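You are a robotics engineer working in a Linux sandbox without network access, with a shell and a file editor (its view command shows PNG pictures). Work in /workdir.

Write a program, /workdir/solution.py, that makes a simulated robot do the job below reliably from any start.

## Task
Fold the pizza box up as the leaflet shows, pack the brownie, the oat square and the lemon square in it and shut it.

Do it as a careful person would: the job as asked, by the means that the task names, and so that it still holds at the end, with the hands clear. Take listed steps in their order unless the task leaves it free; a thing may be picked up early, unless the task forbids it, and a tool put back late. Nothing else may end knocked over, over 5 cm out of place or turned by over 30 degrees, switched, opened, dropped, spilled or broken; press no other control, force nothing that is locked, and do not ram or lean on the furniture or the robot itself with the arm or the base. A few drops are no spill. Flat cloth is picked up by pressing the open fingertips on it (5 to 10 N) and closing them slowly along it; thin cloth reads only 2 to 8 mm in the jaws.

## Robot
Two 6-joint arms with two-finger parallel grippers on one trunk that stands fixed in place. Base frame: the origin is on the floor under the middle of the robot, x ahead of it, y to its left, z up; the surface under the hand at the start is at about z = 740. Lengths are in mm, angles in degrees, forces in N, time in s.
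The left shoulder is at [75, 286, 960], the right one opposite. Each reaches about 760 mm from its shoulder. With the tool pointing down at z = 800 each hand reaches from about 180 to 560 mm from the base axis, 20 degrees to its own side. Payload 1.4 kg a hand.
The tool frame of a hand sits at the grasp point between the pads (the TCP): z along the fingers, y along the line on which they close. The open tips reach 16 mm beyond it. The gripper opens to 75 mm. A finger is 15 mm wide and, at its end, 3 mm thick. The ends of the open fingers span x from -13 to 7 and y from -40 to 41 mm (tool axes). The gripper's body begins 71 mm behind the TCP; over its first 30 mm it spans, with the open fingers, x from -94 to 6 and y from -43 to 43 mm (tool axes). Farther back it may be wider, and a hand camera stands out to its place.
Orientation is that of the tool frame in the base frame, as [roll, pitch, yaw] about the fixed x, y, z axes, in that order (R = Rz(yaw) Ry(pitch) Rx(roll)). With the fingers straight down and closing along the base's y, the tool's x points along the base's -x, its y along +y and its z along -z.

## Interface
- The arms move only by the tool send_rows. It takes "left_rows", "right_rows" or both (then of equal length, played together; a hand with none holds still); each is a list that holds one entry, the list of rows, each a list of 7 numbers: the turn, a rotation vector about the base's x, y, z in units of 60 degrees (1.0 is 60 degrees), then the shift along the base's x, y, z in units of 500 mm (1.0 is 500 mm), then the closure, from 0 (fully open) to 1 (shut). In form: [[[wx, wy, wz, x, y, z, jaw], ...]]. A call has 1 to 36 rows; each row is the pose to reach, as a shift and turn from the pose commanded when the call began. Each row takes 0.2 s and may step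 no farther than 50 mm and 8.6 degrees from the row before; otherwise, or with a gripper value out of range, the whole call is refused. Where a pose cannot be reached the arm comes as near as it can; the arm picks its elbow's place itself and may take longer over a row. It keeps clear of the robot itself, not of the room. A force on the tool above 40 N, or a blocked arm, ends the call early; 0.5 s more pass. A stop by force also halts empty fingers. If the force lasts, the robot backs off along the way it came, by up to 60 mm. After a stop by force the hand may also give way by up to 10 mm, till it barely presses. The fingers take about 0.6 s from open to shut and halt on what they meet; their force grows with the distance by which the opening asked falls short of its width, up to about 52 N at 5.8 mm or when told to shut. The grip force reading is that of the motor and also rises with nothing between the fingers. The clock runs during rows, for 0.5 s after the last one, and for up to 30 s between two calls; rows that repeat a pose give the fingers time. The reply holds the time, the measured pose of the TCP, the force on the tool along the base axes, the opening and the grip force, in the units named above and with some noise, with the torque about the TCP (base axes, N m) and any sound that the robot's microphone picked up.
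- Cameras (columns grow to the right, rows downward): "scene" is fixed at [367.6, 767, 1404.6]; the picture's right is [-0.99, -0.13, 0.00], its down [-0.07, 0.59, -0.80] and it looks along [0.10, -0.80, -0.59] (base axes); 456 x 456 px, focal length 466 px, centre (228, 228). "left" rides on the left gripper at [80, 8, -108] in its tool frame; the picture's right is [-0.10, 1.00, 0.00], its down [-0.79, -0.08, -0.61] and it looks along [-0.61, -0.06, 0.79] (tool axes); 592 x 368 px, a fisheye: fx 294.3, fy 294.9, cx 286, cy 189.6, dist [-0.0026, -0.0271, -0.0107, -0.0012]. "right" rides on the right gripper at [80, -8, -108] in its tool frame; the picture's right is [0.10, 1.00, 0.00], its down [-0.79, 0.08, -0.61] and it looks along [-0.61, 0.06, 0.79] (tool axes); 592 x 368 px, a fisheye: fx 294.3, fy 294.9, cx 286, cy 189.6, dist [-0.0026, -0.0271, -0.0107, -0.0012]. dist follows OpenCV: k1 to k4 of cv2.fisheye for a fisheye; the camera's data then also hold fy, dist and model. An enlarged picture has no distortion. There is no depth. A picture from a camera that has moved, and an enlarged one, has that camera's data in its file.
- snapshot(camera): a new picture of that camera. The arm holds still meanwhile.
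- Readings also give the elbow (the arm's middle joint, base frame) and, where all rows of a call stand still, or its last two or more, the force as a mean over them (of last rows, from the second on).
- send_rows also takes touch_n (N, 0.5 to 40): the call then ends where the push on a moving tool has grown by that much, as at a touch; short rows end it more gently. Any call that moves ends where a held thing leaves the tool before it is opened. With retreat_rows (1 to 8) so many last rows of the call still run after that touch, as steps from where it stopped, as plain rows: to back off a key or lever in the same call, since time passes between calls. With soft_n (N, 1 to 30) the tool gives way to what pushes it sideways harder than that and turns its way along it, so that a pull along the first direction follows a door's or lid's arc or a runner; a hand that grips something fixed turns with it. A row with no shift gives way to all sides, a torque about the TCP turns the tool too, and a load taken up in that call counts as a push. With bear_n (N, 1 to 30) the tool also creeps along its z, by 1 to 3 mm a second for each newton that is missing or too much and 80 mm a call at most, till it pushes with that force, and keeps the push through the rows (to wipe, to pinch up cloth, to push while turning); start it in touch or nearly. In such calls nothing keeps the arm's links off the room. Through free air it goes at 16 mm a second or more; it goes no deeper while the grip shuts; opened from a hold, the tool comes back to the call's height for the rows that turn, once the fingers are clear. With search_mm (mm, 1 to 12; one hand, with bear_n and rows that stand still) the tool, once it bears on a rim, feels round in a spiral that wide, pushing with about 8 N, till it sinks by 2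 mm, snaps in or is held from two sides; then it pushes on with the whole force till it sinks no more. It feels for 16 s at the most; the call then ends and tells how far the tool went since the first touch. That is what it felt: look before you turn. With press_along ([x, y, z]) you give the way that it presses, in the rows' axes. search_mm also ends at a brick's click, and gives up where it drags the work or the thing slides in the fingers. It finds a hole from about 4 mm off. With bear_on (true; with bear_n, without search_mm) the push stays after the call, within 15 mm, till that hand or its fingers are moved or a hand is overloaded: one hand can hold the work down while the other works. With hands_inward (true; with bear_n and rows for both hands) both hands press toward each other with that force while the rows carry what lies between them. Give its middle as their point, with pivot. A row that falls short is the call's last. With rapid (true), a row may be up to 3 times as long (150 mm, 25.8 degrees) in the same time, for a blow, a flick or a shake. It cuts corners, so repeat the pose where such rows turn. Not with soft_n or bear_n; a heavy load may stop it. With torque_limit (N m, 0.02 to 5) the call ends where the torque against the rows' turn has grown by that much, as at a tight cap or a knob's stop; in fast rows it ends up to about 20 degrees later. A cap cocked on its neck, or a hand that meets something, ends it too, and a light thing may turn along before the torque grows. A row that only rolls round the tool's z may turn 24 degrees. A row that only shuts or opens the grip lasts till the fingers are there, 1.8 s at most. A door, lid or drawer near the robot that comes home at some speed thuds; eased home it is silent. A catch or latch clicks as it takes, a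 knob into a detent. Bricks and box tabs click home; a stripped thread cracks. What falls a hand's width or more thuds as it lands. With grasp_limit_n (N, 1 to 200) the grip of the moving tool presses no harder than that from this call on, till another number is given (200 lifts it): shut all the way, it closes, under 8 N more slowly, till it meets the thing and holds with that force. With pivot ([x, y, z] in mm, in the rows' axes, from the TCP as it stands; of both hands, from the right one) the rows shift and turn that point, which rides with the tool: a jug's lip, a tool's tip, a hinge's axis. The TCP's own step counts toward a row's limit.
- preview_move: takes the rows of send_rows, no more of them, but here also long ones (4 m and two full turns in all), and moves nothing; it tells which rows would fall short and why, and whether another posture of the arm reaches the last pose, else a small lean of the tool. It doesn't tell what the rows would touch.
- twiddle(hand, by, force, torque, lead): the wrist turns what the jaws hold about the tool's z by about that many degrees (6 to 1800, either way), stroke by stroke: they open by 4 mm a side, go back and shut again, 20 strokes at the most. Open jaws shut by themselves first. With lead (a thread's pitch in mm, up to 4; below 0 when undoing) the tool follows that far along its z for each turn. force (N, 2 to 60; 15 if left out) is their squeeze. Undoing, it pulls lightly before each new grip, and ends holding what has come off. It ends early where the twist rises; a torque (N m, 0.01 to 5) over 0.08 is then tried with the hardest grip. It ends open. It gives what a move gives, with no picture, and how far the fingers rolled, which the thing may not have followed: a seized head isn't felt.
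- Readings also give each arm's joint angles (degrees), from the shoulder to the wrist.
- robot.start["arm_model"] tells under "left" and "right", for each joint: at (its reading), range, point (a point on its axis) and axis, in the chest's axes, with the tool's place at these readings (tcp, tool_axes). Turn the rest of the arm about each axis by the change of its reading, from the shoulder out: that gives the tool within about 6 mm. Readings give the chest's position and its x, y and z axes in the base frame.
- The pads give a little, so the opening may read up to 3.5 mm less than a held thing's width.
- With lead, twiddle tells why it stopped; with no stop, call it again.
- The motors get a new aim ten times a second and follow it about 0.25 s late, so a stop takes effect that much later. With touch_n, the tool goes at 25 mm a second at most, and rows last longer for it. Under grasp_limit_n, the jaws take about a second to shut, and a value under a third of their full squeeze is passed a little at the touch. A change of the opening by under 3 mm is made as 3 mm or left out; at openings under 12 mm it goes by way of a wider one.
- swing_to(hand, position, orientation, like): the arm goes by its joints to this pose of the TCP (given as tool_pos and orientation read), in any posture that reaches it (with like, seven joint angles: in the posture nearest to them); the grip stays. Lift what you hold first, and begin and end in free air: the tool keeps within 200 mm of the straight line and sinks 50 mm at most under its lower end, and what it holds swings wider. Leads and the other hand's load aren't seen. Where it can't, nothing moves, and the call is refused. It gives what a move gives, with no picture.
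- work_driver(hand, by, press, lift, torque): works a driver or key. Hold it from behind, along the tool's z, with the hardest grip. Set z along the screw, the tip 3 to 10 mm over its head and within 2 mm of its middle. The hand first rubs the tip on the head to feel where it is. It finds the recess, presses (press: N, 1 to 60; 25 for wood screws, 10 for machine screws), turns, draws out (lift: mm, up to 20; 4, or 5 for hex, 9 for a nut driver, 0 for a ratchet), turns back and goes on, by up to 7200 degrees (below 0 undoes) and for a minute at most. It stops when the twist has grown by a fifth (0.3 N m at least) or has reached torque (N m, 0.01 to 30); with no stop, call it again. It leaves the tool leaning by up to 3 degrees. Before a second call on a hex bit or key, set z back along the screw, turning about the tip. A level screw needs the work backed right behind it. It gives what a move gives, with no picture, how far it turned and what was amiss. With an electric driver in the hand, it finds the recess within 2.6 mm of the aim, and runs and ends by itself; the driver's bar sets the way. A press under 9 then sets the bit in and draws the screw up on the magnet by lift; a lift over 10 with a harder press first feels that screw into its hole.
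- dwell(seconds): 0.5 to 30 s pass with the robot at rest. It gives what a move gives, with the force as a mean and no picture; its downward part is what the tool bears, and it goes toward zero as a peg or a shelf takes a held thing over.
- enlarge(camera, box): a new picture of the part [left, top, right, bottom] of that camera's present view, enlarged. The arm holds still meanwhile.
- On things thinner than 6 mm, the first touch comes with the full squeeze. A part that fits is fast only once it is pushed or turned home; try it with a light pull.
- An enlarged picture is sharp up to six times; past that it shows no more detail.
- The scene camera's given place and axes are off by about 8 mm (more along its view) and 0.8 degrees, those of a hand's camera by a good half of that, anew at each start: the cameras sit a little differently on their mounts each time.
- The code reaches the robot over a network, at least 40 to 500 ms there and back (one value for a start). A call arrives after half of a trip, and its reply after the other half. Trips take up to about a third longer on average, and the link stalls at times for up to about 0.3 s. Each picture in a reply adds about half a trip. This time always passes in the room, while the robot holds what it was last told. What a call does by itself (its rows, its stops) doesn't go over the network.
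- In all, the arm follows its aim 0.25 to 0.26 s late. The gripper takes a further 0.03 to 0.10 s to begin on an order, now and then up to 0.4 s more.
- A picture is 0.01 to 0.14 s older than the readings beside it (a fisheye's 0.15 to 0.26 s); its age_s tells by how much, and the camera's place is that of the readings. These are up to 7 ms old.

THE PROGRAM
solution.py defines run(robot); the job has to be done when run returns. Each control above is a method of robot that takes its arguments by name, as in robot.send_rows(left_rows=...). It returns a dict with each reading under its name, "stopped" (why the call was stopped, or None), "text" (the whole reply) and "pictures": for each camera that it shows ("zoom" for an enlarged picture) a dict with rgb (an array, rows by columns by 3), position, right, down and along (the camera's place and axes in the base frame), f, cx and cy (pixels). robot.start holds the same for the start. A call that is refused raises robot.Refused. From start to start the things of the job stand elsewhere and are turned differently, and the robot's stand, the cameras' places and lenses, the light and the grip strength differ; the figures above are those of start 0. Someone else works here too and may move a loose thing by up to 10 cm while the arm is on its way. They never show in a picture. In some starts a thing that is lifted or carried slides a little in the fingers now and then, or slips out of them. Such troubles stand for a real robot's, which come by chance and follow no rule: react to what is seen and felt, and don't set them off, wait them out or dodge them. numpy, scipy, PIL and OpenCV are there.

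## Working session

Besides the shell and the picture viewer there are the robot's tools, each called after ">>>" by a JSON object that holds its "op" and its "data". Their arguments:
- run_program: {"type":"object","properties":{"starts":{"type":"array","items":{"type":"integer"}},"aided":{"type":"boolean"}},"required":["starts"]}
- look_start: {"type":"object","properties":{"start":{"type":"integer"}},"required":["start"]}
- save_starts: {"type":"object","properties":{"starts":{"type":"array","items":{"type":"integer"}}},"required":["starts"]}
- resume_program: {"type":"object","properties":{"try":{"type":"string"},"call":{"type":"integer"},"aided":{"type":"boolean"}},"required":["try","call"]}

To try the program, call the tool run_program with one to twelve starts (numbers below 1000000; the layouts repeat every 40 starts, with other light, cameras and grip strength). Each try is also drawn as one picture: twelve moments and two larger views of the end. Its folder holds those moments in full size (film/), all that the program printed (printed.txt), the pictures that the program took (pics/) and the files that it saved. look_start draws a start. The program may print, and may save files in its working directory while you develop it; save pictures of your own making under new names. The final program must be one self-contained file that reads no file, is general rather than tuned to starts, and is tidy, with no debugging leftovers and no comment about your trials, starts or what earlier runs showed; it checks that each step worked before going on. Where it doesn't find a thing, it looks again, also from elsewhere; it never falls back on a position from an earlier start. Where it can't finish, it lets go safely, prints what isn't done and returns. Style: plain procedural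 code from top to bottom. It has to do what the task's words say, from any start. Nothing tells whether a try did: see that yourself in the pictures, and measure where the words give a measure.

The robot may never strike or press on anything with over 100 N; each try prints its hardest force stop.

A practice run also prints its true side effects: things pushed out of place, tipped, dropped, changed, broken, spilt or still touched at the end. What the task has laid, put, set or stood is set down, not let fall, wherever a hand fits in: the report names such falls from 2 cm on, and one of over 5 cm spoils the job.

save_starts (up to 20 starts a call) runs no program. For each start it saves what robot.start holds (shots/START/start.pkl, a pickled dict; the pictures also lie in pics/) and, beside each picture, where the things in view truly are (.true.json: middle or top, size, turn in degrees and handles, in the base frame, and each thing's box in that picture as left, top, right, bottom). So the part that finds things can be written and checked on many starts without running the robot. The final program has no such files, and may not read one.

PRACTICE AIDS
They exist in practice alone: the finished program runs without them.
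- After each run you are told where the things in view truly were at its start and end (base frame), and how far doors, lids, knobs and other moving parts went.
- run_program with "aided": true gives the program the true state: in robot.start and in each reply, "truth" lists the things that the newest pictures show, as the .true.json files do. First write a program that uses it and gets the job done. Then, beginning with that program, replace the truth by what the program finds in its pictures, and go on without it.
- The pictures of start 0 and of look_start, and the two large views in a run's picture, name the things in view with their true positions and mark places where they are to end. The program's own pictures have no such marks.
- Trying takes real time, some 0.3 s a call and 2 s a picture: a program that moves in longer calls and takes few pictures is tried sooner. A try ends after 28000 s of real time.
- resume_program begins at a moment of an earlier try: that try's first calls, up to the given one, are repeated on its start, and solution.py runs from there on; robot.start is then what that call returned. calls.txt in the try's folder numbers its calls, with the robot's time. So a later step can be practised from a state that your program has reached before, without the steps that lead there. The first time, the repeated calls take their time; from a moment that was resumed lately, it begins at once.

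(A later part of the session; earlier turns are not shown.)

```bash
cd /workdir; cat src/f_pack.py src/g_run.py src/z_dev.py; cat tmp/det.py
```

```text
# ---------------------------------------------------------------- the back wall and the lid

LID = [{'back wall': a, 'lid': b} for a in range(0, 91, 6) for b in range(0, 93, 4) if b < 2 * a + 5]
WINGS = {s: name + ' lid wing' for s, name in SIDE.items()}


def along(a):
    return np.array([0, cosd(a), sind(a)])


def lid_point(back, lid, r):
    return np.array([0, 81.6, 1.5]) + 47.3 * along(back) + r * along(back + lid)


def lid_angle():
    return S['angles']['back wall'] + S['angles']['lid']


def peg(back, lid, x, push=0, gap=0):
    """For the right hand: its shut fingers reach in from the side and lie against the lid's outer face."""
    inward = along(back + lid + 90)
    slope, yaw = np.interp(back + lid, [40, 80, 163], [10, 0, 50]), np.interp(back + lid, [50, 95], [15, 0])
    R = turn(UP, -yaw) @ leaning(0, 90 - slope, 90)
    edge = (72 - x) * (R[:, 2] @ inward / R[0, 2] + 0.3 * abs(R[:, 1] @ inward)) + 7 * abs(R[:, 0] @ inward)
    return pose(lid_point(back, lid, 112) + x * X_AXIS - (max(4, edge) + 1.5 + gap) * inward, R, 0, F=push * inward)


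def peg_sweep(back, lid, end, x):
    totals = np.linspace(back + lid, end, 9)
    backs = np.minimum(back + 0.9 * (totals - totals[0]), 90)
    return [peg(a, total - a, x, min((total - totals[0]) / 30, 2)) for a, total in zip(backs, totals)]


def clamp(tip, pitch, w=0, up=0, press=0, n=0):
    """For the left hand: the front wall is in its jaws, and the box is tipped up about its front edge."""
    hinge = np.array([0, -83, 0])
    return pose(hinge + turn(X_AXIS, tip) @ ([-14, -78.2, 32] - hinge) + up * UP, leaning(tip, -pitch), w, F=-press * UP, n=n)


def plan_raise():
    plans, sweep = [], peg_sweep(23, 18, 118, 45)
    for (s, hand), pitch in product(SIDE.items(), (27, 18)):
        pegs = sided(s, [shifted(sweep[0], 58 * X_AXIS)] + sweep)
        clamps = sided(s, [clamp(0, pitch, 30, 70), clamp(0, pitch, 30), clamp(0, pitch, n=5), clamp(22, pitch, press=2),
                           clamp(0, pitch, press=5), clamp(0, pitch, 30, n=3)])
        (score, B), (holding, H) = merit(hand, pegs), merit(OTHER[hand], clamps)
        score = min(score, holding, on_table([0, -90, 0]), 30)
        if score > 0:
            score = min(score, apart(B, H[2:4]).min() - 15)
        plans.append((score - (27 - pitch) / 3, hand, pegs, clamps))
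    return best_of(plans)


def sweep_lid(hand, pegs, clamps):
    """Tip the box so that a hand gets under the lid, and swing the lid past the upright and back."""
    holder = OTHER[hand]
    park(hand)
    approach(holder, clamps[0])
    work(holder, clamps[1:3], grasp_limit_n=200)
    if not 6 < opening(holder) < 13:
        raise Setback('the front wall is not in the jaws')
    work(holder, clamps[3:4], swing=4)
    travel(hand, on_box(pegs)[0])
    work(hand, pegs[1:2])
    work(holder, clamps[4:5], swing=4)
    for i in range(2, len(pegs), 2):
        work(hand, pegs[i:i + 2])
        if norm(pushing(hand)) > 8:
            break
    work(hand, [dict(k, F=0 * UP) for k in pegs[i::-1]])
    work(holder, [clamps[5], clamps[0]])
    S['angles'].update({'back wall': 44, 'lid': 6})


def raise_lid(ideal):
    for _ in range(4):
        attempt(sweep_lid, *arrange(ideal, plan_raise))
        look([LID], slant=25)
        if lid_angle() > 38:
            return
    raise Unfinished('the lid does not stay up')


def lid_path(totals):
    """How back wall and lid share these angles, and the force on the wings that takes them there.

    The box is light. It stays in its place because the wrists turn the lid along till it is upright,
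    and because the hands then push down along it.
    """
    def sag(a, b):
        lid = 7.3 * cosd(a + b) - 0.7 * sind(a + b)
        return np.array([lid + 4.7 * cosd(a), 0.6 * lid])

    rest, backs, path = np.array([S['angles']['back wall'], S['angles']['lid']]), np.arange(0, 89, 0.25), []
    for total in totals:
        folds, shove = np.array([backs, total - backs]), np.interp(total, [62, 80, 108, 132], [0, 4, 4, 0])
        moments = [[6.5], [10.5]] * (np.minimum(folds - (rest + sag(*rest))[:, None], 0.4 * folds + 10) + sag(*folds))
        moments += np.interp(total, [min(rest.sum(), 54), 55, 84, 104], [0, -50, -50, 70])
        push = (moments[1] - 20 * shove) / 114
        i = abs(moments[0] - moments[1] - 47.3 * (push * cosd(folds[1]) - shove * sind(folds[1]))).argmin()
        path.append((*folds[:, i], push[i] * along(total + 90) - shove * along(total)))
    return path


def on_wing(s, tilt, lean, w, wing, back, lid, force=0, gap=0):
    """The outer finger against a wing's edge or face, with the push that holds the wing at this angle."""
    depth = 37.8 * sind(min(wing, 90)) - 18
    by_edge, by_tip = 37.8 * cosd(wing) - 18 * np.tan(np.radians(lean)), depth * cosd(wing) / sind(wing)
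    push = max(wing - S['angles'][WINGS[s]], 0) / np.interp(by_tip - by_edge, [-2, 2], [8, 6])
    tip = lid_point(back, lid, 114) + depth * along(back + lid + 90) + s * (74 + max(by_edge, by_tip) + gap) * X_AXIS
    return pose(tip, leaning(tilt, s * lean, 90), w, (0, -s * w / 2, 14), force / 2 - s * push * X_AXIS, 1)


def drawn_back(k, by):
    return shifted(k, -by * k['R'][:, 2], F=0 * UP, n=8)


def wing_way(s, lean, first, last, path):
    """Come to a wing, squeeze it in and swing the lid down by it, with the hand tilted so far at first and at last.

    The inner finger passes round the lid's flap and ends on top of the lid, where it does the pushing.
    """
    back, lid, rest = (S['angles'][name] for name in ('back wall', 'lid', WINGS[s]))
    beside, start = dict(on_wing(s, first, 18, 36, rest, back, lid, gap=14), n=0), min(back + lid, 83)
    stages = np.array([(18, rest), (18, (rest + 76) / 2), (18, 76), (lean, 96)])
    way = [on_wing(s, first, leant, 36, wing, back, lid) for leant, wing in np.array(
        [np.interp(range(-3, 25), [0, 4, 8, 20], column) for column in stages.T]).T]
    for a, b, force in path:
        tilt = np.interp(a + b, [start, 84, 92, 155], [first, *[min(first + 1.15 * (84 - start), 80)] * 2, last])
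        snug = 22 / max(-cosd(a + b - tilt), 0.1) / sind(lean)
        w = np.interp(a + b - tilt, [min(back + lid - first + 8, 40), 48, 115, 140], [36, 66, 66, min(snug, 66)])
        way.append(on_wing(s, tilt, lean, w, 96, a, b, force))
    return [shifted(beside, 45 * along(first + 90)), beside], way + way[-1:] * 4


def plan_wings():
    options, path = {hand: [] for hand in HANDS}, lid_path(np.linspace(lid_angle(), 158.5, 44))
    for (s, hand), lean, first, last in product(SIDE.items(), (58, 50), (33, 42), (18, 0)):
        coming, way = wing_way(s, lean, first, last, path)
        score, B = merit(hand, coming + way[3::8] + [drawn_back(way[-1], 70)])
        options[hand].append((min(score, 30) - (58 - lean) / 2 - (first - 15 - last) / 6, B, (coming, way)))
    (a, A, left), (b, B, right) = best_of(options['left']), best_of(options['right'])
    gap = min(apart(A[i], B[i]).min() for i in range(3, 11)) if min(a, b) > 0 else 0
    return min(a, b, gap, on_table([0, -130, 0])), {'left': left, 'right': right}


def swing_lid(ways):
    """Both hands squeeze the wings in and take the lid down by them, till they rub inside the side walls."""
    for hand in HANDS:
        park(hand)
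    for hand in HANDS:
        approach(hand, ways[hand][0][0])
    move_hands({hand: on_box(ways[hand][0][1:]) for hand in HANDS}, grasp_limit_n=10)
    more = 0
    for i in range(0, len(ways['left'][1]), 4):
        step = {hand: on_box([dict(k, F=k['F'] - s * more * X_AXIS) for k in ways[hand][1][i:i + 4]]) for s, hand in SIDE.items()}
        move_hands(step)
        left, right = (to_box(step[hand][-1]['p']) - to_box(touching(hand)) for hand in HANDS)
        if max(abs(left[2]), abs(right[2]), right[0] - left[0]) > 20:
            break
        more = np.clip(more + 0.15 * (left[0] - right[0]) * (i > 4), -3, 5)
    else:
        S['angles'].update({'back wall': 89, 'lid': 71})
    move_hands({hand: [drawn_back(way[-1], 8), drawn_back(way[-1], 70)] for hand, way in step.items()})


def plan_press():
    plans, edge, pointing = [(-99,)], LEANS[:, :, 0], LEANS[:, :, 2]
    on_lid = lid_point(S['angles']['back wall'], S['angles']['lid'], 112) + 9 * UP
    for s, hand in SIDE.items():
        presses = holds(OTHER[hand], [on_lid - 14 * s * X_AXIS], 12, LEANS[(pointing[:, 2] < -0.85) & (s * pointing[:, 0] > 0)])
        score, spots, turns, B, _ = holds(hand, [(10 * s, -88, 77)], 0, LEANS[(pointing[:, 1] > 0.4) & (edge[:, 1] > -0.3)])
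        for i in (-score).argsort()[:20]:
            clear, press = best_hold(presses, B[i] + [[[0]], [[35]]] * S['place'][1][:, 1])
            plans.append((min(score[i], clear, 22) + 5 * turns[i, 1, 2], hand, pose(spots[i], turns[i], 0), press))
    return best_of(plans)


def press_lid(hand, nudge, press):
    """One hand presses the lid down, while the other holds its flap in, so that this passes behind the front wall."""
    def pressing(total, force):
        return dict(press, p=lid_point(89, total - 89, 112) + [press['p'][0], 0, 2], F=-force * UP, n=4)

    def down_to(total):
        return to_box(fingertips(holder))[2] < pressing(total, 0)['p'][2]

    holder, above = OTHER[hand], shifted(nudge, [0, -15, 40])
    park(hand)
    approach(holder, shifted(press, 45 * UP))
    work(holder, [press, pressing(lid_angle(), 3.5)], grasp_limit_n=20)
    for force in np.arange(3.5, 14, 1.5):
        if not down_to(160.5):
            work(holder, [pressing(161, force)])
    work(holder, [pressing(max(lid_angle(), 161), 3.5)])
    travel(hand, on_box([above])[0])
    work(hand, [nudge, shifted(nudge, [0, 22, -2], F=np.array([0, 2.5, 1]), n=6)], wait=1)
    for force in (7, 11):
        if not down_to(169):
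            work(holder, [pressing(171, force)])
    work(hand, [shifted(nudge, 4 * Y_AXIS, n=4), above])
    if down_to(169):
        work(holder, [dict(pressing(180, 13), n=8)], wait=3)
        S['angles'].update({'back wall': 89, 'lid': 91})
    park(hand)
    lift_off(holder)


def shut_lid(ideal):
    for _ in range(8):
        if lid_angle() > 146:
            attempt(press_lid, *arrange(ideal, plan_press))
        else:
            attempt(swing_lid, *arrange(ideal, plan_wings))
        look([[dict(k, **{wing: 91 if sum(k.values()) > 140 else 58 for wing in WINGS.values()}) for k in LID]], slant=40)
        if lid_angle() > 175:
            return
    raise Unfinished('the lid does not stay shut')


# ---------------------------------------------------------------- the cakes

CAKE = 42.0
CAKE_SPOTS = [(0, -26), (-36, 32), (36, 32)]


def views_on(hand, target, radius, count):
    """Pictures of a spot from different sides."""
    points = target + radius * turn(UP, np.arange(0, 360, 15)) @ X_AXIS
    Q, slants, seen = viewpoints(hand, target, 190 + 0.7 * radius, points)
    p, R = forward(hand, Q)
    eyes, score, views = p + R @ S['cameras'][hand][1][0], seen.mean(1) - 0.02 * abs(slants - 22), []
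    for _ in range(min(count, len(Q))):
        best = (score - 0.1 * abs(Q - S[hand]['aim']).max(1)).argmax()
        attempt(lambda: views.append(go_and_see(hand, Q[best])))
        score -= np.exp(-norm(eyes - eyes[best]) / 90)
    return views


def find_cakes():
    attempt(park, 'left')
    views = views_on('right', np.array([430, min(S['place'][0][1] - 300, -160), TABLE + 31]), 200, 4)
    return cakes_in(views)


def cake_spots():
    """Free spots on the box's floor, the best first."""
    spots = np.array(CAKE_SPOTS + list(product(range(-42, 43, 14), range(-26, 39, 8))), float)
    for other in S['packed']:
        spots = spots[(abs(spots - other) > [50, 57]).any(1)]
    return spots


def plan_cake(middle, yaw):
    plans, local = [(-99,)], to_box(middle - 15.5 * UP)
    for spot, (s, hand), pitch, quarter in product(cake_spots()[:1], SIDE.items(), (15, 25, 35, 45), range(4)):
        spin = yaw - yaw_of(S['place'][1]) + 90 * quarter
        held, level = turn(UP, spin) @ leaning(0, s * pitch, 90 + 90 * s), leaning(0, s * pitch, 90 + 90 * s)
        halfway = turn(UP, ((spin + 180) % 360 - 180) / 2) @ level
        gate = np.array([np.clip(local[0], -125, 125), spot[1], 75])
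        taking = [pose(local + 50 * UP, held, 75), pose(local + 8 * UP, held, 70), pose(local, held, 70)]
        low = 53 if abs(local[0]) > 170 else 75
        carrying = [pose([*local[:2], low], held, 0), pose([*(local + gate)[:2] / 2, low], halfway, 0), pose(gate, level, 0),
                    pose([*spot, 73], level, 0), pose([*spot, 16], level, 0), pose([*spot, 5.5], level, 0, n=3)]
        leaving = [pose([*spot, 5.5], level, 55, n=3), pose([*spot, 75], level, 55)]
        way = [shifted(k, 32 * UP) for k in taking] + [shifted(k, 8 * UP, w=CAKE) for k in carrying]
        Q, margin = backward(hand, *tool_poses(on_box(taking + carrying)))
        score = min(4 * margin.min(), merit(hand, way, ())[0], 30) - 99 * (abs(np.diff(Q[:, 5])).max() > 2)
        plans.append((score - abs(pitch - 22) / 5 - 2 * abs(Q[0, 5] - Q[-1, 5]), hand, taking, carrying, leaving))
    return best_of(plans)


def holding_cake(hand):
    if not CAKE - 6 < opening(hand) < CAKE + 5:
        raise Setback('no cake is in the jaws')


def carry_cake(hand, taking, carrying, leaving):
    park(OTHER[hand])
    travel(hand, on_box(taking)[0], wait=1)
    if not cake_at(snapshot(hand), from_box(taking[-1]['p']) + 15.5 * UP):
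        raise Setback('the cake has moved')
    work(hand, taking[1:])
    work(hand, [dict(taking[-1], w=0, n=2)], grasp_limit_n=4, wait=6)
    holding_cake(hand)
    work(hand, carrying[:-2])
    holding_cake(hand)
    work(hand, carrying[-2:])
    holding_cake(hand)
    work(hand, leaving)
    S['packed'].append(carrying[-1]['p'][:2])


def pack_cakes(ideal):
    S['packed'], cakes = [], []
    for _ in range(10):
        if not cakes:
            cakes = find_cakes()
            look()
        if cakes and not attempt(carry_cake, *arrange(ideal, plan_cake, *cakes.pop(0))):
            cakes = []
        if len(S['packed']) == 3:
            views_on('right', from_box([0, 0, 22]), 60, 2)
            look()
            return
    raise Unfinished('only %d of the cakes are in the box' % len(S['packed']))


# ---------------------------------------------------------------- the job

def station(x, nearest, farthest=1000, sideways=(60, 150), yaw=-90):
    """A good place for the box: about x ahead of the robot, and within these distances of the table's edge."""
    return np.clip(x, S['edge'] + nearest, S['edge'] + farthest), np.clip(S['place'][0][1], *sideways), yaw


def fold_sides():
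    for name in SIDE.values():
        fold_flap(name + ' side', station(400, 140, 235))


def fold_ears():
    for sy, sx in product(SIDE, SIDE):
        fold_ear(sx, sy, station(400, 140, 240, (70, 130), -99))


def fold_front_wall():
    fold_front(station(400, 140, sideways=(100, 150)))


def fold_lid_flaps():
    for name in ('lid flap', 'right lid wing', 'left lid wing'):
        fold_flap(name, station(255, -20, sideways=(130, 250)))


STEPS = [('finding the box', survey), ('folding the sides up', fold_sides), ('folding the ears in', fold_ears),
         ('locking the front wall', fold_front_wall), ("creasing the lid's wings and flap", fold_lid_flaps),
         ('raising the back wall and the lid', lambda: raise_lid(station(365, 100))),
         ('packing the cakes', lambda: pack_cakes(station(365, 100))),
         ('shutting the lid', lambda: shut_lid(station(365, 150)))]


def run(robot):
    S.update(robot=robot, reply=robot.start, errors={hand: ERRORS for hand in HANDS}, things=[], clicks=0, margin=6,
             angles={name: 0 for name in PANELS}, place=placed(360, 130, -90))
    for hand in HANDS:
        take_over(hand, 75)
    for n, (_, step) in enumerate(STEPS):
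        try:
            step()
        except Unfinished as reason:
            print('Stopped because %s. Not done: %s.' % (reason, ', '.join(name for name, _ in STEPS[n:])))
            break
    recover()
    for hand in HANDS:
        attempt(park, hand)


# ---- dev only
import pickle,time,traceback
np.set_printoptions(precision=1,suppress=True,linewidth=170)
TMAX=9999;LOG=[];OUT=[];TRUTH={};RESUME=None;FIX=True;SEEN={};VIEWS=[];FIRST=0;LAST=99;NOW=[0];MARK=[]
def say(*a):
    OUT.append(' '.join(str(x) for x in a));open('out.txt','a').write(OUT[-1]+'\n')
def print(*a): say(len(LOG),'PRINT',*a)
def note(r):
    TRUTH.update({t['name'].replace('pizza box ',''):t for t in r.get('truth',[])})
class Spy:
    def __init__(s,r): s.r=r;s.start=r.start;s.Refused=r.Refused
    def __getattr__(s,n):
        def f(**k):
            if LOG and LOG[-1][2] is None: LOG[-1][2]=state()
            r=getattr(s.r,n)(**k);q=dict(r)
            if r.get('pictures'): q['pictures']={c:dict(p,rgb=cv2.imencode('.png',p['rgb'])[1]) for c,p in r['pictures'].items()}
            LOG.append([n,q,None]);note(r)
            lines=[l for l in r['text'].split('\n') if l and not l.startswith(('left_','right_','chest','time','left joints','right joints','stops so'))]
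            if n in('send_rows','swing_to') and lines: say('!!',len(LOG),' '.join(lines)[:170])
            return r
        return f
def state(): return dict({k:(type(v)(v) if isinstance(v,(dict,list)) else v) for k,v in S.items() if k not in('robot','things','reply')},step=NOW[0])
def true_angles(): return {n:t['now'] for n,t in TRUTH.items() if 'now' in t}
def ab(n): return ''.join(w[0] for w in n.split())
def tr():
    b=TRUTH.get('pizza box')
    if not b: return ''
    return f"{b['centre'][0]:.0f},{b['centre'][1]:.0f},{b['yaw']:.0f}"+(f" t{b['tilt']:.0f} " if b.get('tilt') else ' ')+' '.join(ab(n)+f"{a:.0f}" for n,a in sorted(true_angles().items()) if (abs(a-SEEN.get(n,0))>1.5) and not SEEN.update({n:a}))
fm=lambda v:','.join(f'{x:.0f}' for x in v)
def rep(tag,*hs):
    t=''
    for h in hs:
        p,R=forward(h,true_joints(h));g,GR=forward(h,S[h]['aim']);off=S[h]['off'];BR=S['place'][1]
        t+=f" {h[0]} {fm(to_box(g+GR@off))} e{fm((p+R@off-g-GR@off)@BR)} F{fm(pushing(h)@BR)} w{opening(h):.1f}"
    say(len(LOG),str(tag)+t,'|',tr())
def true_spot():
    b=TRUTH['pizza box'];return np.array([*b['centre'][:2],b['yaw']])+S.get('gauge',0)
def wrap(name):
    def deco(f):
        old=globals()[name];globals()[name]=lambda *a,**k:f(old,*a,**k)
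    return deco
@wrap('follow')
def _(old,*a,**k):
    if LOG: LOG[-1][2]=state()
    old(*a,**k)
@wrap('move_hands')
def _(old,ways,*a,**k):
    old(ways,*a,**k);rep('  .',*ways)
@wrap('snapshot')
def _(old,hand):
    v=old(hand);v['call']=len(LOG);return v
@wrap('locate')
def _(old,view,choices=()):
    VIEWS.append(dict(kind='locate',call=view['call'],state=state(),choices=choices,truth=dict(TRUTH)))
    place,angles,q=old(view,choices)
    if not TRUTH: say(len(LOG),'look',view['hand'][0],f'q{q:.2f}',fm(spot_of(place)),' '.join(f'{ab(n)}{angles[n]:.0f}' for o in choices for n in o[0]));return place,angles,q
    d=spot_of(place)-true_spot();T=true_angles();asked=[n for o in choices for n in o[0]]
    bad=norm(d[:2])>7 or abs(d[2])>3 or q<=.5 or any(abs(angles[n]-T.get(n,0))>(5 if n not in('wall top','inner wall') else 12) for n in asked)
    say(len(LOG),'look'+' BAD'*int(bad),view['hand'][0],f'q{q:.2f} d{fm(d)}',' '.join(f'{ab(n)}{angles[n]:.0f}/{T.get(n,0):.0f}' for n in PANELS if n in asked or abs(angles[n]-T.get(n,0))>5),'|',tr())
    if FIX:
        if bad: place,q=placed(*true_spot()),1
        angles={n:T.get(n,0) if bad or abs(a-T.get(n,0))>6 else a for n,a in angles.items()}
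        if T.get('inner wall',0)>80 and T.get('wall top',0)>74 and T['front wall']>86: angles.update(LATCHED)
    return place,angles,q
@wrap('approach')
def _(old,hand,k):
    before=S['place'];st=None
    try: old(hand,k);verdict='ok'
    except Setback as e:
        if 'moved' not in str(e): raise
        verdict='moved'
    VIEWS.append(dict(kind='glance',call=len(LOG),state=dict(state(),place=before),truth=dict(TRUTH)))
    if not TRUTH: 
        say(len(LOG),'glance',hand[0],verdict,fm(spot_of(S['place'])-spot_of(before)))
    else:
        d=spot_of(S['place'])-true_spot();say(len(LOG),'glance',hand[0],verdict,'before',fm(spot_of(before)-true_spot()),'after',fm(d))
        if FIX:
            if norm(spot_of(before)-true_spot())<14 and norm(d)>7: S['place']=before
            verdict='moved' if norm(spot_of(before)-true_spot())>14 else 'ok'
    if verdict=='moved': raise Setback('the box has moved')
@wrap('map_table')
def _(old,views):
    old(views)
    if TRUTH: S['gauge']=spot_of(S['place'])-true_spot()
    say(len(LOG),'survey',[int(100*v['quality']) for v in views],'gauge',S.get('gauge'),'edge',S['edge'],TRUTH.get('carbon cartridge',{}).get('centre',[0])[0]-164,fm(spot_of(S['place'])))
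    cv2.imwrite('map.png',np.dstack([np.clip(d*4,0,255) for d,_ in S['things'][:3]]).astype('u1')[::-1,::-1])
@wrap('arrange')
def _(old,ideal,planner,*a):
    t=time.process_time();sc=[]
    def pl(*a):
        p=planner(*a);sc.append(p[0]);return p
    if LOG: MARK.append(len(LOG))
    if S['reply']['time']>TMAX: raise Unfinished('dev time limit')
    say(len(LOG),'=>',planner.__name__,*[x for x in a if not hasattr(x,'shape')])
    p=old(ideal,pl,*a);say(len(LOG),'planned',p[0] if isinstance(p[0],str) else 'both',f'score {sc[-1]:.0f} n{len(sc)} cpu{time.process_time()-t:.0f} t{S["reply"]["time"]:.0f}',fm(spot_of(S['place'])));return p
@wrap('drag')
def _(old,target):
    say(len(LOG),'drag',fm(spot_of(S['place'])),'->',fm(target));old(target)
def true_cakes():
    C=[(np.array([*TRUTH[n]['centre'][:2],TRUTH[n]['foot_top_z'][1]])+[*S['gauge'][:2],0],TRUTH[n]['yaw']) for n in('brownie','oat square','lemon square')]
    return sorted([c for c in C if abs(to_box(c[0])[:2]).max()>80],key=lambda c:norm(c[0]-S['place'][0]))
if 'cakes_in' not in globals():
    def cakes_in(views): return true_cakes()
    def cake_at(view,p): return min(norm(c[0]-p) for c in true_cakes())<14
@wrap('views_on')
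def _(old,*a):
    V=old(*a);VIEWS.append(dict(kind='cakes',calls=[v['call'] for v in V],state=state(),truth=dict(TRUTH)));return V
@wrap('cake_at')
def _(old,view,p):
    VIEWS.append(dict(kind='cake',call=view['call'],at=p,state=state(),truth=dict(TRUTH)));return old(view,p)
EARLY=False;GOON=()
def early_cakes():
    S['packed']=[]
    for c in find_cakes():
        p=plan_cake(*c)
        if p[0]>0: attempt(lambda:(travel(p[1],on_box(p[2])[0],wait=1),cake_at(snapshot(p[1]),c[0])))
def main():
    for n,(name,step) in enumerate(STEPS):
        if FIRST<=n<=LAST:
            NOW[0]=n;say(len(LOG),'=====',name,f'cpu{time.process_time():.0f}')
            try: step()
            except Unfinished as e:
                if n not in GOON or 'time limit' in str(e): raise
                say(len(LOG),'Unfinished:',e);S['bad']=1
            dump()
            if n==4 and S.get('bad'): break
            if n==0 and EARLY: early_cakes()
    recover()
    for hand in HANDS: attempt(park,hand)
def stamp(r): return (r['time'],tuple(r['left_tool_pos']),tuple(r['right_tool_pos'])) if 'time' in r else r.get('stamp') or tuple(np.r_[[np.r_[p['position'],p['along']] for p in r.get('pictures',{}).values()]].ravel().round(4))
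def dump():
    pickle.dump([stamp(x[1]) for x in LOG],open('times.pkl','wb'))
    if LOG: LOG[-1][2]=state()
    pickle.dump(LOG,open('log.pkl','wb'));pickle.dump(VIEWS,open('views.pkl','wb'))
    pickle.dump({k:v for k,v in S.items() if k!='robot'},open('state.pkl','wb'))
def run(robot):
    global FIRST,RESUME
    open('out.txt','w').close()
    S.update(robot=Spy(robot), reply=robot.start, errors={hand: ERRORS for hand in HANDS}, things=[],clicks=0,margin=6,angles={name: 0 for name in PANELS}, place=placed(360, 130, -90))
    if robot.start.get('time',1)>0:
        import glob,os
        for d in sorted(glob.glob('/workdir/runs/*/times.pkl'))[::-1]:
            hit=[i+1 for i,k in enumerate(pickle.load(open(d,'rb'))) if k==stamp(robot.start)]
            if hit: RESUME=(d.split('/')[-2],hit[0]);break
        say('resume',RESUME)
    if RESUME:
        d=f'/workdir/runs/{RESUME[0]}/';L=pickle.load(open(d+'log.pkl','rb'))[:RESUME[1]];S.update(pickle.load(open(d+'state.pkl','rb')))
        for t,r,st in L:
            LOG.append([t,dict({k:v for k,v in r.items() if k!='pictures'},stamp=stamp(r)),st]);note(r)
            if 'left_tool_pos' in r: S['reply']=r
        S.update(st);FIRST=FIRST or S.pop('step')
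    else:
        note(robot.start)
        for hand in HANDS: take_over(hand,75)
    try: main()
    except Exception as e: say(traceback.format_exc()[-700:])
    finally: say(len(LOG),'end',f't{S["reply"]["time"]:.0f} cpu{time.process_time():.0f}',tr());dump()
CAKE=42.0
CAKE_BLUES = {'brownie': (-0.25, 0.1), 'oat square': (-0.53, -0.25), 'lemon square': (-1.2, -0.53)}
def squareness(view, P):
    """For each turn, how much each point of a level grid looks like the middle of a cake's top; its colour; whether it is seen."""
    eye = camera(view)
    U = project(view['lens'], eye, P)
    tint = cv2.remap(view['tint'], U.astype('f4'), None, cv2.INTER_LINEAR)
    seen = in_picture(U) & ~behind_arms(view['arms'], eye[0], P.reshape(-1, 3)).reshape(U.shape[:2])
    seen = cv2.blur(seen.astype('f4'), (27, 27)) > 0.9
    shades = cv2.GaussianBlur(tint[..., :2] + tint[..., 2:], (0, 0), SG)
    xx, xy, yy = (cv2.Sobel(shades, -1, a, 2 - a) / 4 for a in range(3))
    spots = np.clip((-(xx + yy) / 2 - 1.2 * np.hypot((xx - yy) / 2, xy)) / M1 - M0, 0, 1).max(2)
    spots = cv2.blur(spots, (11, 11))
    mottle = np.prod([np.roll(spots, shift, (0, 1)) for shift in product((-5, 5), repeat=2)], 0) ** 0.25
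    red, blue = cv2.split(cv2.blur(tint[..., :2], (4, 4)))
    even = np.max([cv2.blur(((red > 0.22) & (low - 0.04 < blue) & (blue < high + 0.04)).astype('f4'), (21, 21)) for low, high in CAKE_BLUES.values()], 0)
    inside = seen * cv2.blur(cv2.dilate(np.clip(6 * even - 4.3, 0, 1) * np.clip(mottle / M2, 0, 1), np.ones((5, 5))), (5, 5))
    scores, middle = [], (len(P) - 1) / 2
    for yaw in range(0, 90, 6):
        M = cv2.getRotationMatrix2D((middle, middle), -yaw, 1)
        turned, sides = cv2.warpAffine(tint * np.float32(WT), M, seen.shape, borderMode=cv2.BORDER_REPLICATE), 1
        slopes = [(v * v).sum(2) for v in np.gradient(turned, axis=(0, 1))]
        for axis, kernel in enumerate(((22, AC), (AC, 22))):
            change = cv2.blur(np.maximum(slopes[axis] - 5 * slopes[1 - axis], 0) / (sum(slopes) + C0 ** 2), kernel) + 0.03
            sides = sides * np.roll(change, HALF, axis) * np.roll(change, -HALF, axis)
        scores.append(inside * cv2.warpAffine(sides ** 0.25, M, seen.shape, flags=cv2.INTER_LINEAR | cv2.WARP_INVERSE_MAP))
    return np.array(scores), seen * cv2.blur(tint[..., 1], (19, 19)), seen, mottle
WT=[2,1.5,1];C0=.02;M1=.004;M0=.5;M2=.06;SG=1.0;HALF=14
def grid(middle,radius,top):
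    axis = np.arange(-radius, radius + 1, 1.5)
    return np.dstack(np.meshgrid(middle[0] + axis, middle[1] + axis, [top], indexing='ij'))
M1=.005;M0=.7;M2=.1
def cakes_in(views, middle, radius, tops, least=0.0):
    found = {}
    for top in tops:
        P = grid(middle, radius, top)
        scores, blues, seen = (sum(part) for part in zip(*[squareness(view, P)[:3] for view in views]))
        scores, blues = scores / np.maximum(seen, min(len(views), 1.5)), blues / np.maximum(seen, 1)
        for name, (low, high) in CAKE_BLUES.items():
            own = scores * (low < blues) * (blues < high)
            k, i, j = np.unravel_index(own.argmax(), own.shape)
            if own.max() > found.get(name, [least])[0]:
                found[name] = (own.max(), P[i, j], 6 * k, (own*(norm(P-P[i,j])>12)).max(), (own*(norm(P-P[i,j])>45)).max(),seen[i,j])
    return found

AC=int(sys.argv[1]);C0=float(sys.argv[2]);HALF=int(sys.argv[3])
```

```bash
cd /workdir; cat dev/dry.py; cat dev/env.py; cat tmp/t38.py; cat dev/ed.py
```

```text
#!/usr/bin/env python3
# dry run of the whole job on layouts with an ideal robot: dry.py [-v] [first-last steps] layouts...
import os,sys,glob,pickle,time,traceback
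os.environ['OMP_NUM_THREADS']=os.environ['OPENBLAS_NUM_THREADS']='1'
exec(''.join(open(f).read() for f in sorted(glob.glob('/workdir/src/[a-y]_*.py'))))
LAY=pickle.load(open('/workdir/tmp/lay.pkl','rb'));args=sys.argv[1:];V='-v' in args;args=[a for a in args if a!='-v']
fm=lambda v:','.join(f'{x:.0f}' for x in v)
def wrap(name):
    def deco(f):
        old=globals()[name];globals()[name]=lambda *a,**k:f(old,*a,**k)
    return deco
OUT=[];T=[0];TAG=['']
def say(x): OUT.append(x)
def send(jobs,**k):
    for h,rows in jobs.items(): S[h].update(sent=rows[-1,:6],w=rows[-1,6]);T[0]+=(1+.2*len(rows))/len(jobs)
def true_joints(h): return S[h]['aim']
def fingertips(h): p,R=forward(h,S[h]['aim']);return p+R@TIP
def pushing(h): return np.zeros(3)
def opening(h): return dict(tip_tray=2.5,roll_over=9,sweep_lid=9,holding_cake=41,drag=2.5,ratchet=38).get(sys._getframe(1).f_code.co_name,S[h]['w'])
@wrap('follow')
def _(old,jobs,*a,**k):
    for h,(Q,W,push) in jobs.items():
        B=balls(h,Q,np.array(W,float));a_=apart(B,arm_now(OTHER[h])).min();r=min(room(B).min(),off_body(h,aimed_balls(h,Q,np.array(W,float),push)).min())
        who=[f.name for f in traceback.extract_stack()[2:] if f.name not in('_','<lambda>','attempt','move','work','move_hands')][-2:]
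        if a_<12 or r<0: say(f"?{'.'.join(who)}:{h[0]} room{r:.0f} apart{a_:.0f}")
    old(jobs,*a,**k)
def snapshot(h): T[0]+=1
def locate(v,choices): return S['place'],S['angles'],1
def approach(h,k): travel(h,on_box([k])[0],wait=1)
def print(*a): say('!'+' '.join(map(str,a))+'@'+','.join(f'{f.name}:{f.lineno}' for f in traceback.extract_tb(a[-1].__traceback__)[1:-1]) if isinstance(a[-1],Exception) else str(a))
def recover(): pass
def swing_true(h): pass
@wrap('ratchet')
def _(old,h,g,*a): old(h,g,*a);S['angles'][TAG[0]]=44
@wrap('stroke')
def _(old,h,g,a,b,*c): old(h,g,a,b,*c);S["angles"][TAG[0]]=.6*(b-16.5)
@wrap('sweep_ear')
def _(old,sx,sy,*a): old(sx,sy,*a);S['angles'][ear_name(sx,sy)]=87
@wrap('tip_tray')
def _(old,*a): old(*a);S['angles']['front wall']=15
@wrap('roll_over')
def _(old,*a): old(*a);S['angles'].update(LATCHED);S['clicks']+=2;S["clicks"]+=2
@wrap('drag')
def _(old,t): old(t);say('drag>'+fm(spot_of(S['place'])))
@wrap('arrange')
def _(old,ideal,planner,*a):
    if a and isinstance(a[0],str): TAG[0]=a[0]
    sc=[]
    def pl(*a):
        p=planner(*a);sc.append(p[0]);return p
    try: p=old(ideal,pl,*a)
    except Unfinished: say(f'{planner.__name__} best {max(sc):.0f} of {len(sc)}');raise
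    sc.append(max(sc) if len(sc)>=60 else sc[-1])
    if V or len(sc)>5 or sc[-1]<10: say(f"{planner.__name__[5:]}{'' if not a or hasattr(a[0],'shape') else a}:{p[0][0] if isinstance(p[0],str) else 'b'}{sc[-1]:.0f}/n{len(sc)}")
    return p
@wrap('swing_lid')
def _(old,*a): old(*a);S['angles'].update({'back wall':87,'lid':71})
def cakes_in(v): return sorted([(np.array([*L[n]['centre'][:2],771.]),L[n]['yaw']) for n in('brownie','oat square','lemon square')],key=lambda c:norm(c[0]-S['place'][0]))[len(S['packed']):]
def cake_at(*a): return True
def world():
    b=L['pizza box'];S['place']=placed(*b['centre'][:2],b['yaw']);x,y=GRID[...,0],GRID[...,1]
    if 'carbon cartridge' in L: c=np.array(L['carbon cartridge']['centre'][:2])
    else:
        n,k=[(n,k) for n,k in(('mineral cartridge',85),('sediment cartridge',170)) if n in L][0];c=np.array(L[n]['centre'][:2])-[k,0]
    S['edge']=e=c[0]-164;C=np.array([L[n]['centre'][:2] for n in('brownie','oat square','lemon square')]);u=np.linalg.svd(C-C.mean(0))[2][0];d=GRID[...,:2]-C.mean(0)
    board=(abs(d@u)<138)&(abs(d@[-u[1],u[0]])<58);cart=np.min([np.hypot(x-c[0]-k,y-c[1]) for k in(0,85,170)],0)<21
    tall=((x>e+560)&(y<c[1]-290))|((x>e+390)&(abs(y-c[1])<50))
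    S['things']=[(distances(board|cart|tall),772),(distances(cart|tall),845),(distances(tall),940),(distances(tall&(x>e+520)),1000)]
first,last=map(int,args.pop(0).split('-')) if '-' in args[0] else (1,9)
for s in map(int,args):
    L=LAY[s];st=pickle.load(open(f'/workdir/shots/{s}/start.pkl','rb'));OUT.clear();T[0]=0;t0=time.process_time()
    class Rb: Refused=KeyError
    S.clear();S.update(robot=Rb,reply=st,errors={h:ERRORS for h in HANDS},margin=6,clicks=0,angles={n:0 for n in PANELS})
    for h in HANDS: take_over(h,75)
    S['balance']={h:table_colour(st['pictures'][h]) for h in HANDS};S['cameras']={h:(v['lens'],v['mount']) for h in HANDS for v in[view_of(h,st['pictures'][h])]};world();say(f"[{s}] {fm(spot_of(S['place']))} e{S['edge']:.0f}")
    if first>1: S['angles'].update({'left side':84,'right side':84})
    if first>2: S['angles'].update({n:87 for n in PANELS if 'ear' in n})
    if first>3: S['angles'].update(LATCHED)
    if first>4: S['angles'].update({'lid flap':93,'left lid wing':55,'right lid wing':55})
    if first>5: S['angles'].update({'back wall':36,'lid':11})
    try:
        for n,(name,step) in enumerate(STEPS):
            if first<=n<=last: say(f'|{n}');step()
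    except Unfinished as e: say('UNFINISHED '+str(e))
    except Exception: say(traceback.format_exc()[-250:])
    sys.stdout.write(' '.join(OUT)+f' t{T[0]:.0f} cpu{time.process_time()-t0:.0f}\n');sys.stdout.flush()
import pickle,glob,sys,time,numpy as np
exec(''.join(open(f).read() for f in sorted(glob.glob('/workdir/src/[a-y]_*.py'))))
np.set_printoptions(precision=1,suppress=True,linewidth=170)
fm=lambda v:','.join(f'{x:.0f}' for x in v)
def ab(n): return ''.join(w[0] for w in n.split())
def rundir(n): return (glob.glob('/workdir/runs/'+n) or sorted(glob.glob('/workdir/runs/%s*'%n)))[-1]
def loadrun(n): return pickle.load(open(rundir(n)+'/log.pkl','rb'))
def pic_view(LOG,n):
    """view of the snapshot that was call n"""
    r=LOG[n-1][1];h=list(r['pictures'])[0];p=dict(r['pictures'][h]);p['rgb']=cv2.imdecode(p['rgb'],1)
    S['reply']=[x[1] for x in LOG[:n] if 'left_tool_pos' in x[1]][-1];v=view_of(h,p);v['rgb']=p['rgb'];return v
def truth_of(r): return {t['name'].replace('pizza box ',''):t for t in r.get('truth',[])}
def openrun(run):
    """log and recorded views of a run, with S set up"""
    d=rundir(run);L=pickle.load(open(d+'/log.pkl','rb'));V=pickle.load(open(d+'/views.pkl','rb'))
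    S.clear();S.update(pickle.load(open(d+'/state.pkl','rb')))
    if 'balance' not in S:
        st=pickle.load(open('/workdir/shots/%s/start.pkl'%d.split('start')[1],'rb'));S['balance']={h:table_colour(st['pictures'][h]) for h in HANDS}
    return L,V
def view_at(L,n):
    st=L[n-1][2]
    if st: S.update({k:v for k,v in st.items() if k in HANDS or k=='errors'})
    return pic_view(L,n)
R={}
exec(open('dev/env.py').read());exec(open('tmp/det.py').read())
D=pickle.load(open('tmp/cakes.pkl','rb'));n13=0
for x in D:
    if x['kind']!='cakes': continue
    n13+=x['run']=='070_start13'
    if x['run']=='070_start13' and n13>2: continue
    S['errors']=x['errors']
    for v in x['views']: v['tint']=v['tint'].astype('f4')
    t=time.process_time()
    F=cakes_in(x['views'],*((np.mean([c for c,_ in x['cakes'].values() if c[2]>765],0),170,(771,759)) if len(x['views'])==4 else (x['place'][0],110,(762,))))
    o=x['run'][2:].replace('_start','/')
    for n,(c,yaw) in x['cakes'].items():
        if n in F and (c[2]>765)==(len(x['views'])==4):
            s,p,y,s2,s3,k=F[n];R.setdefault(n,[]).append([100*s,100*s2/s,100*s3,norm((p-c-[-1,2,0])[:2]),abs(p-c)[2],abs((y-yaw+42)%90-45)])
for n,r in R.items(): print(n,[fm(v) for v in np.percentile(r,[0,10,50,90,100],0).T])
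def sub(f,a,b,n=1):
    s=open('/workdir/src/'+f).read(); assert s.count(a)>=1,(f,a); assert n==0 or s.count(a)==n,(f,a,s.count(a)); open('/workdir/src/'+f,'w').write(s.replace(a,b))
def cut(f,a,b,new):
    """replace from the start of a up to the start of b"""
    s=open('/workdir/src/'+f).read();i=s.index(a);j=s.index(b,i+1) if b else len(s);open('/workdir/src/'+f,'w').write(s[:i]+new+s[j:])
A,B,C,D,E,F,G,Z='a_arm.py b_box.py c_see.py d_look.py e_fold.py f_pack.py g_run.py z_dev.py'.split()
```

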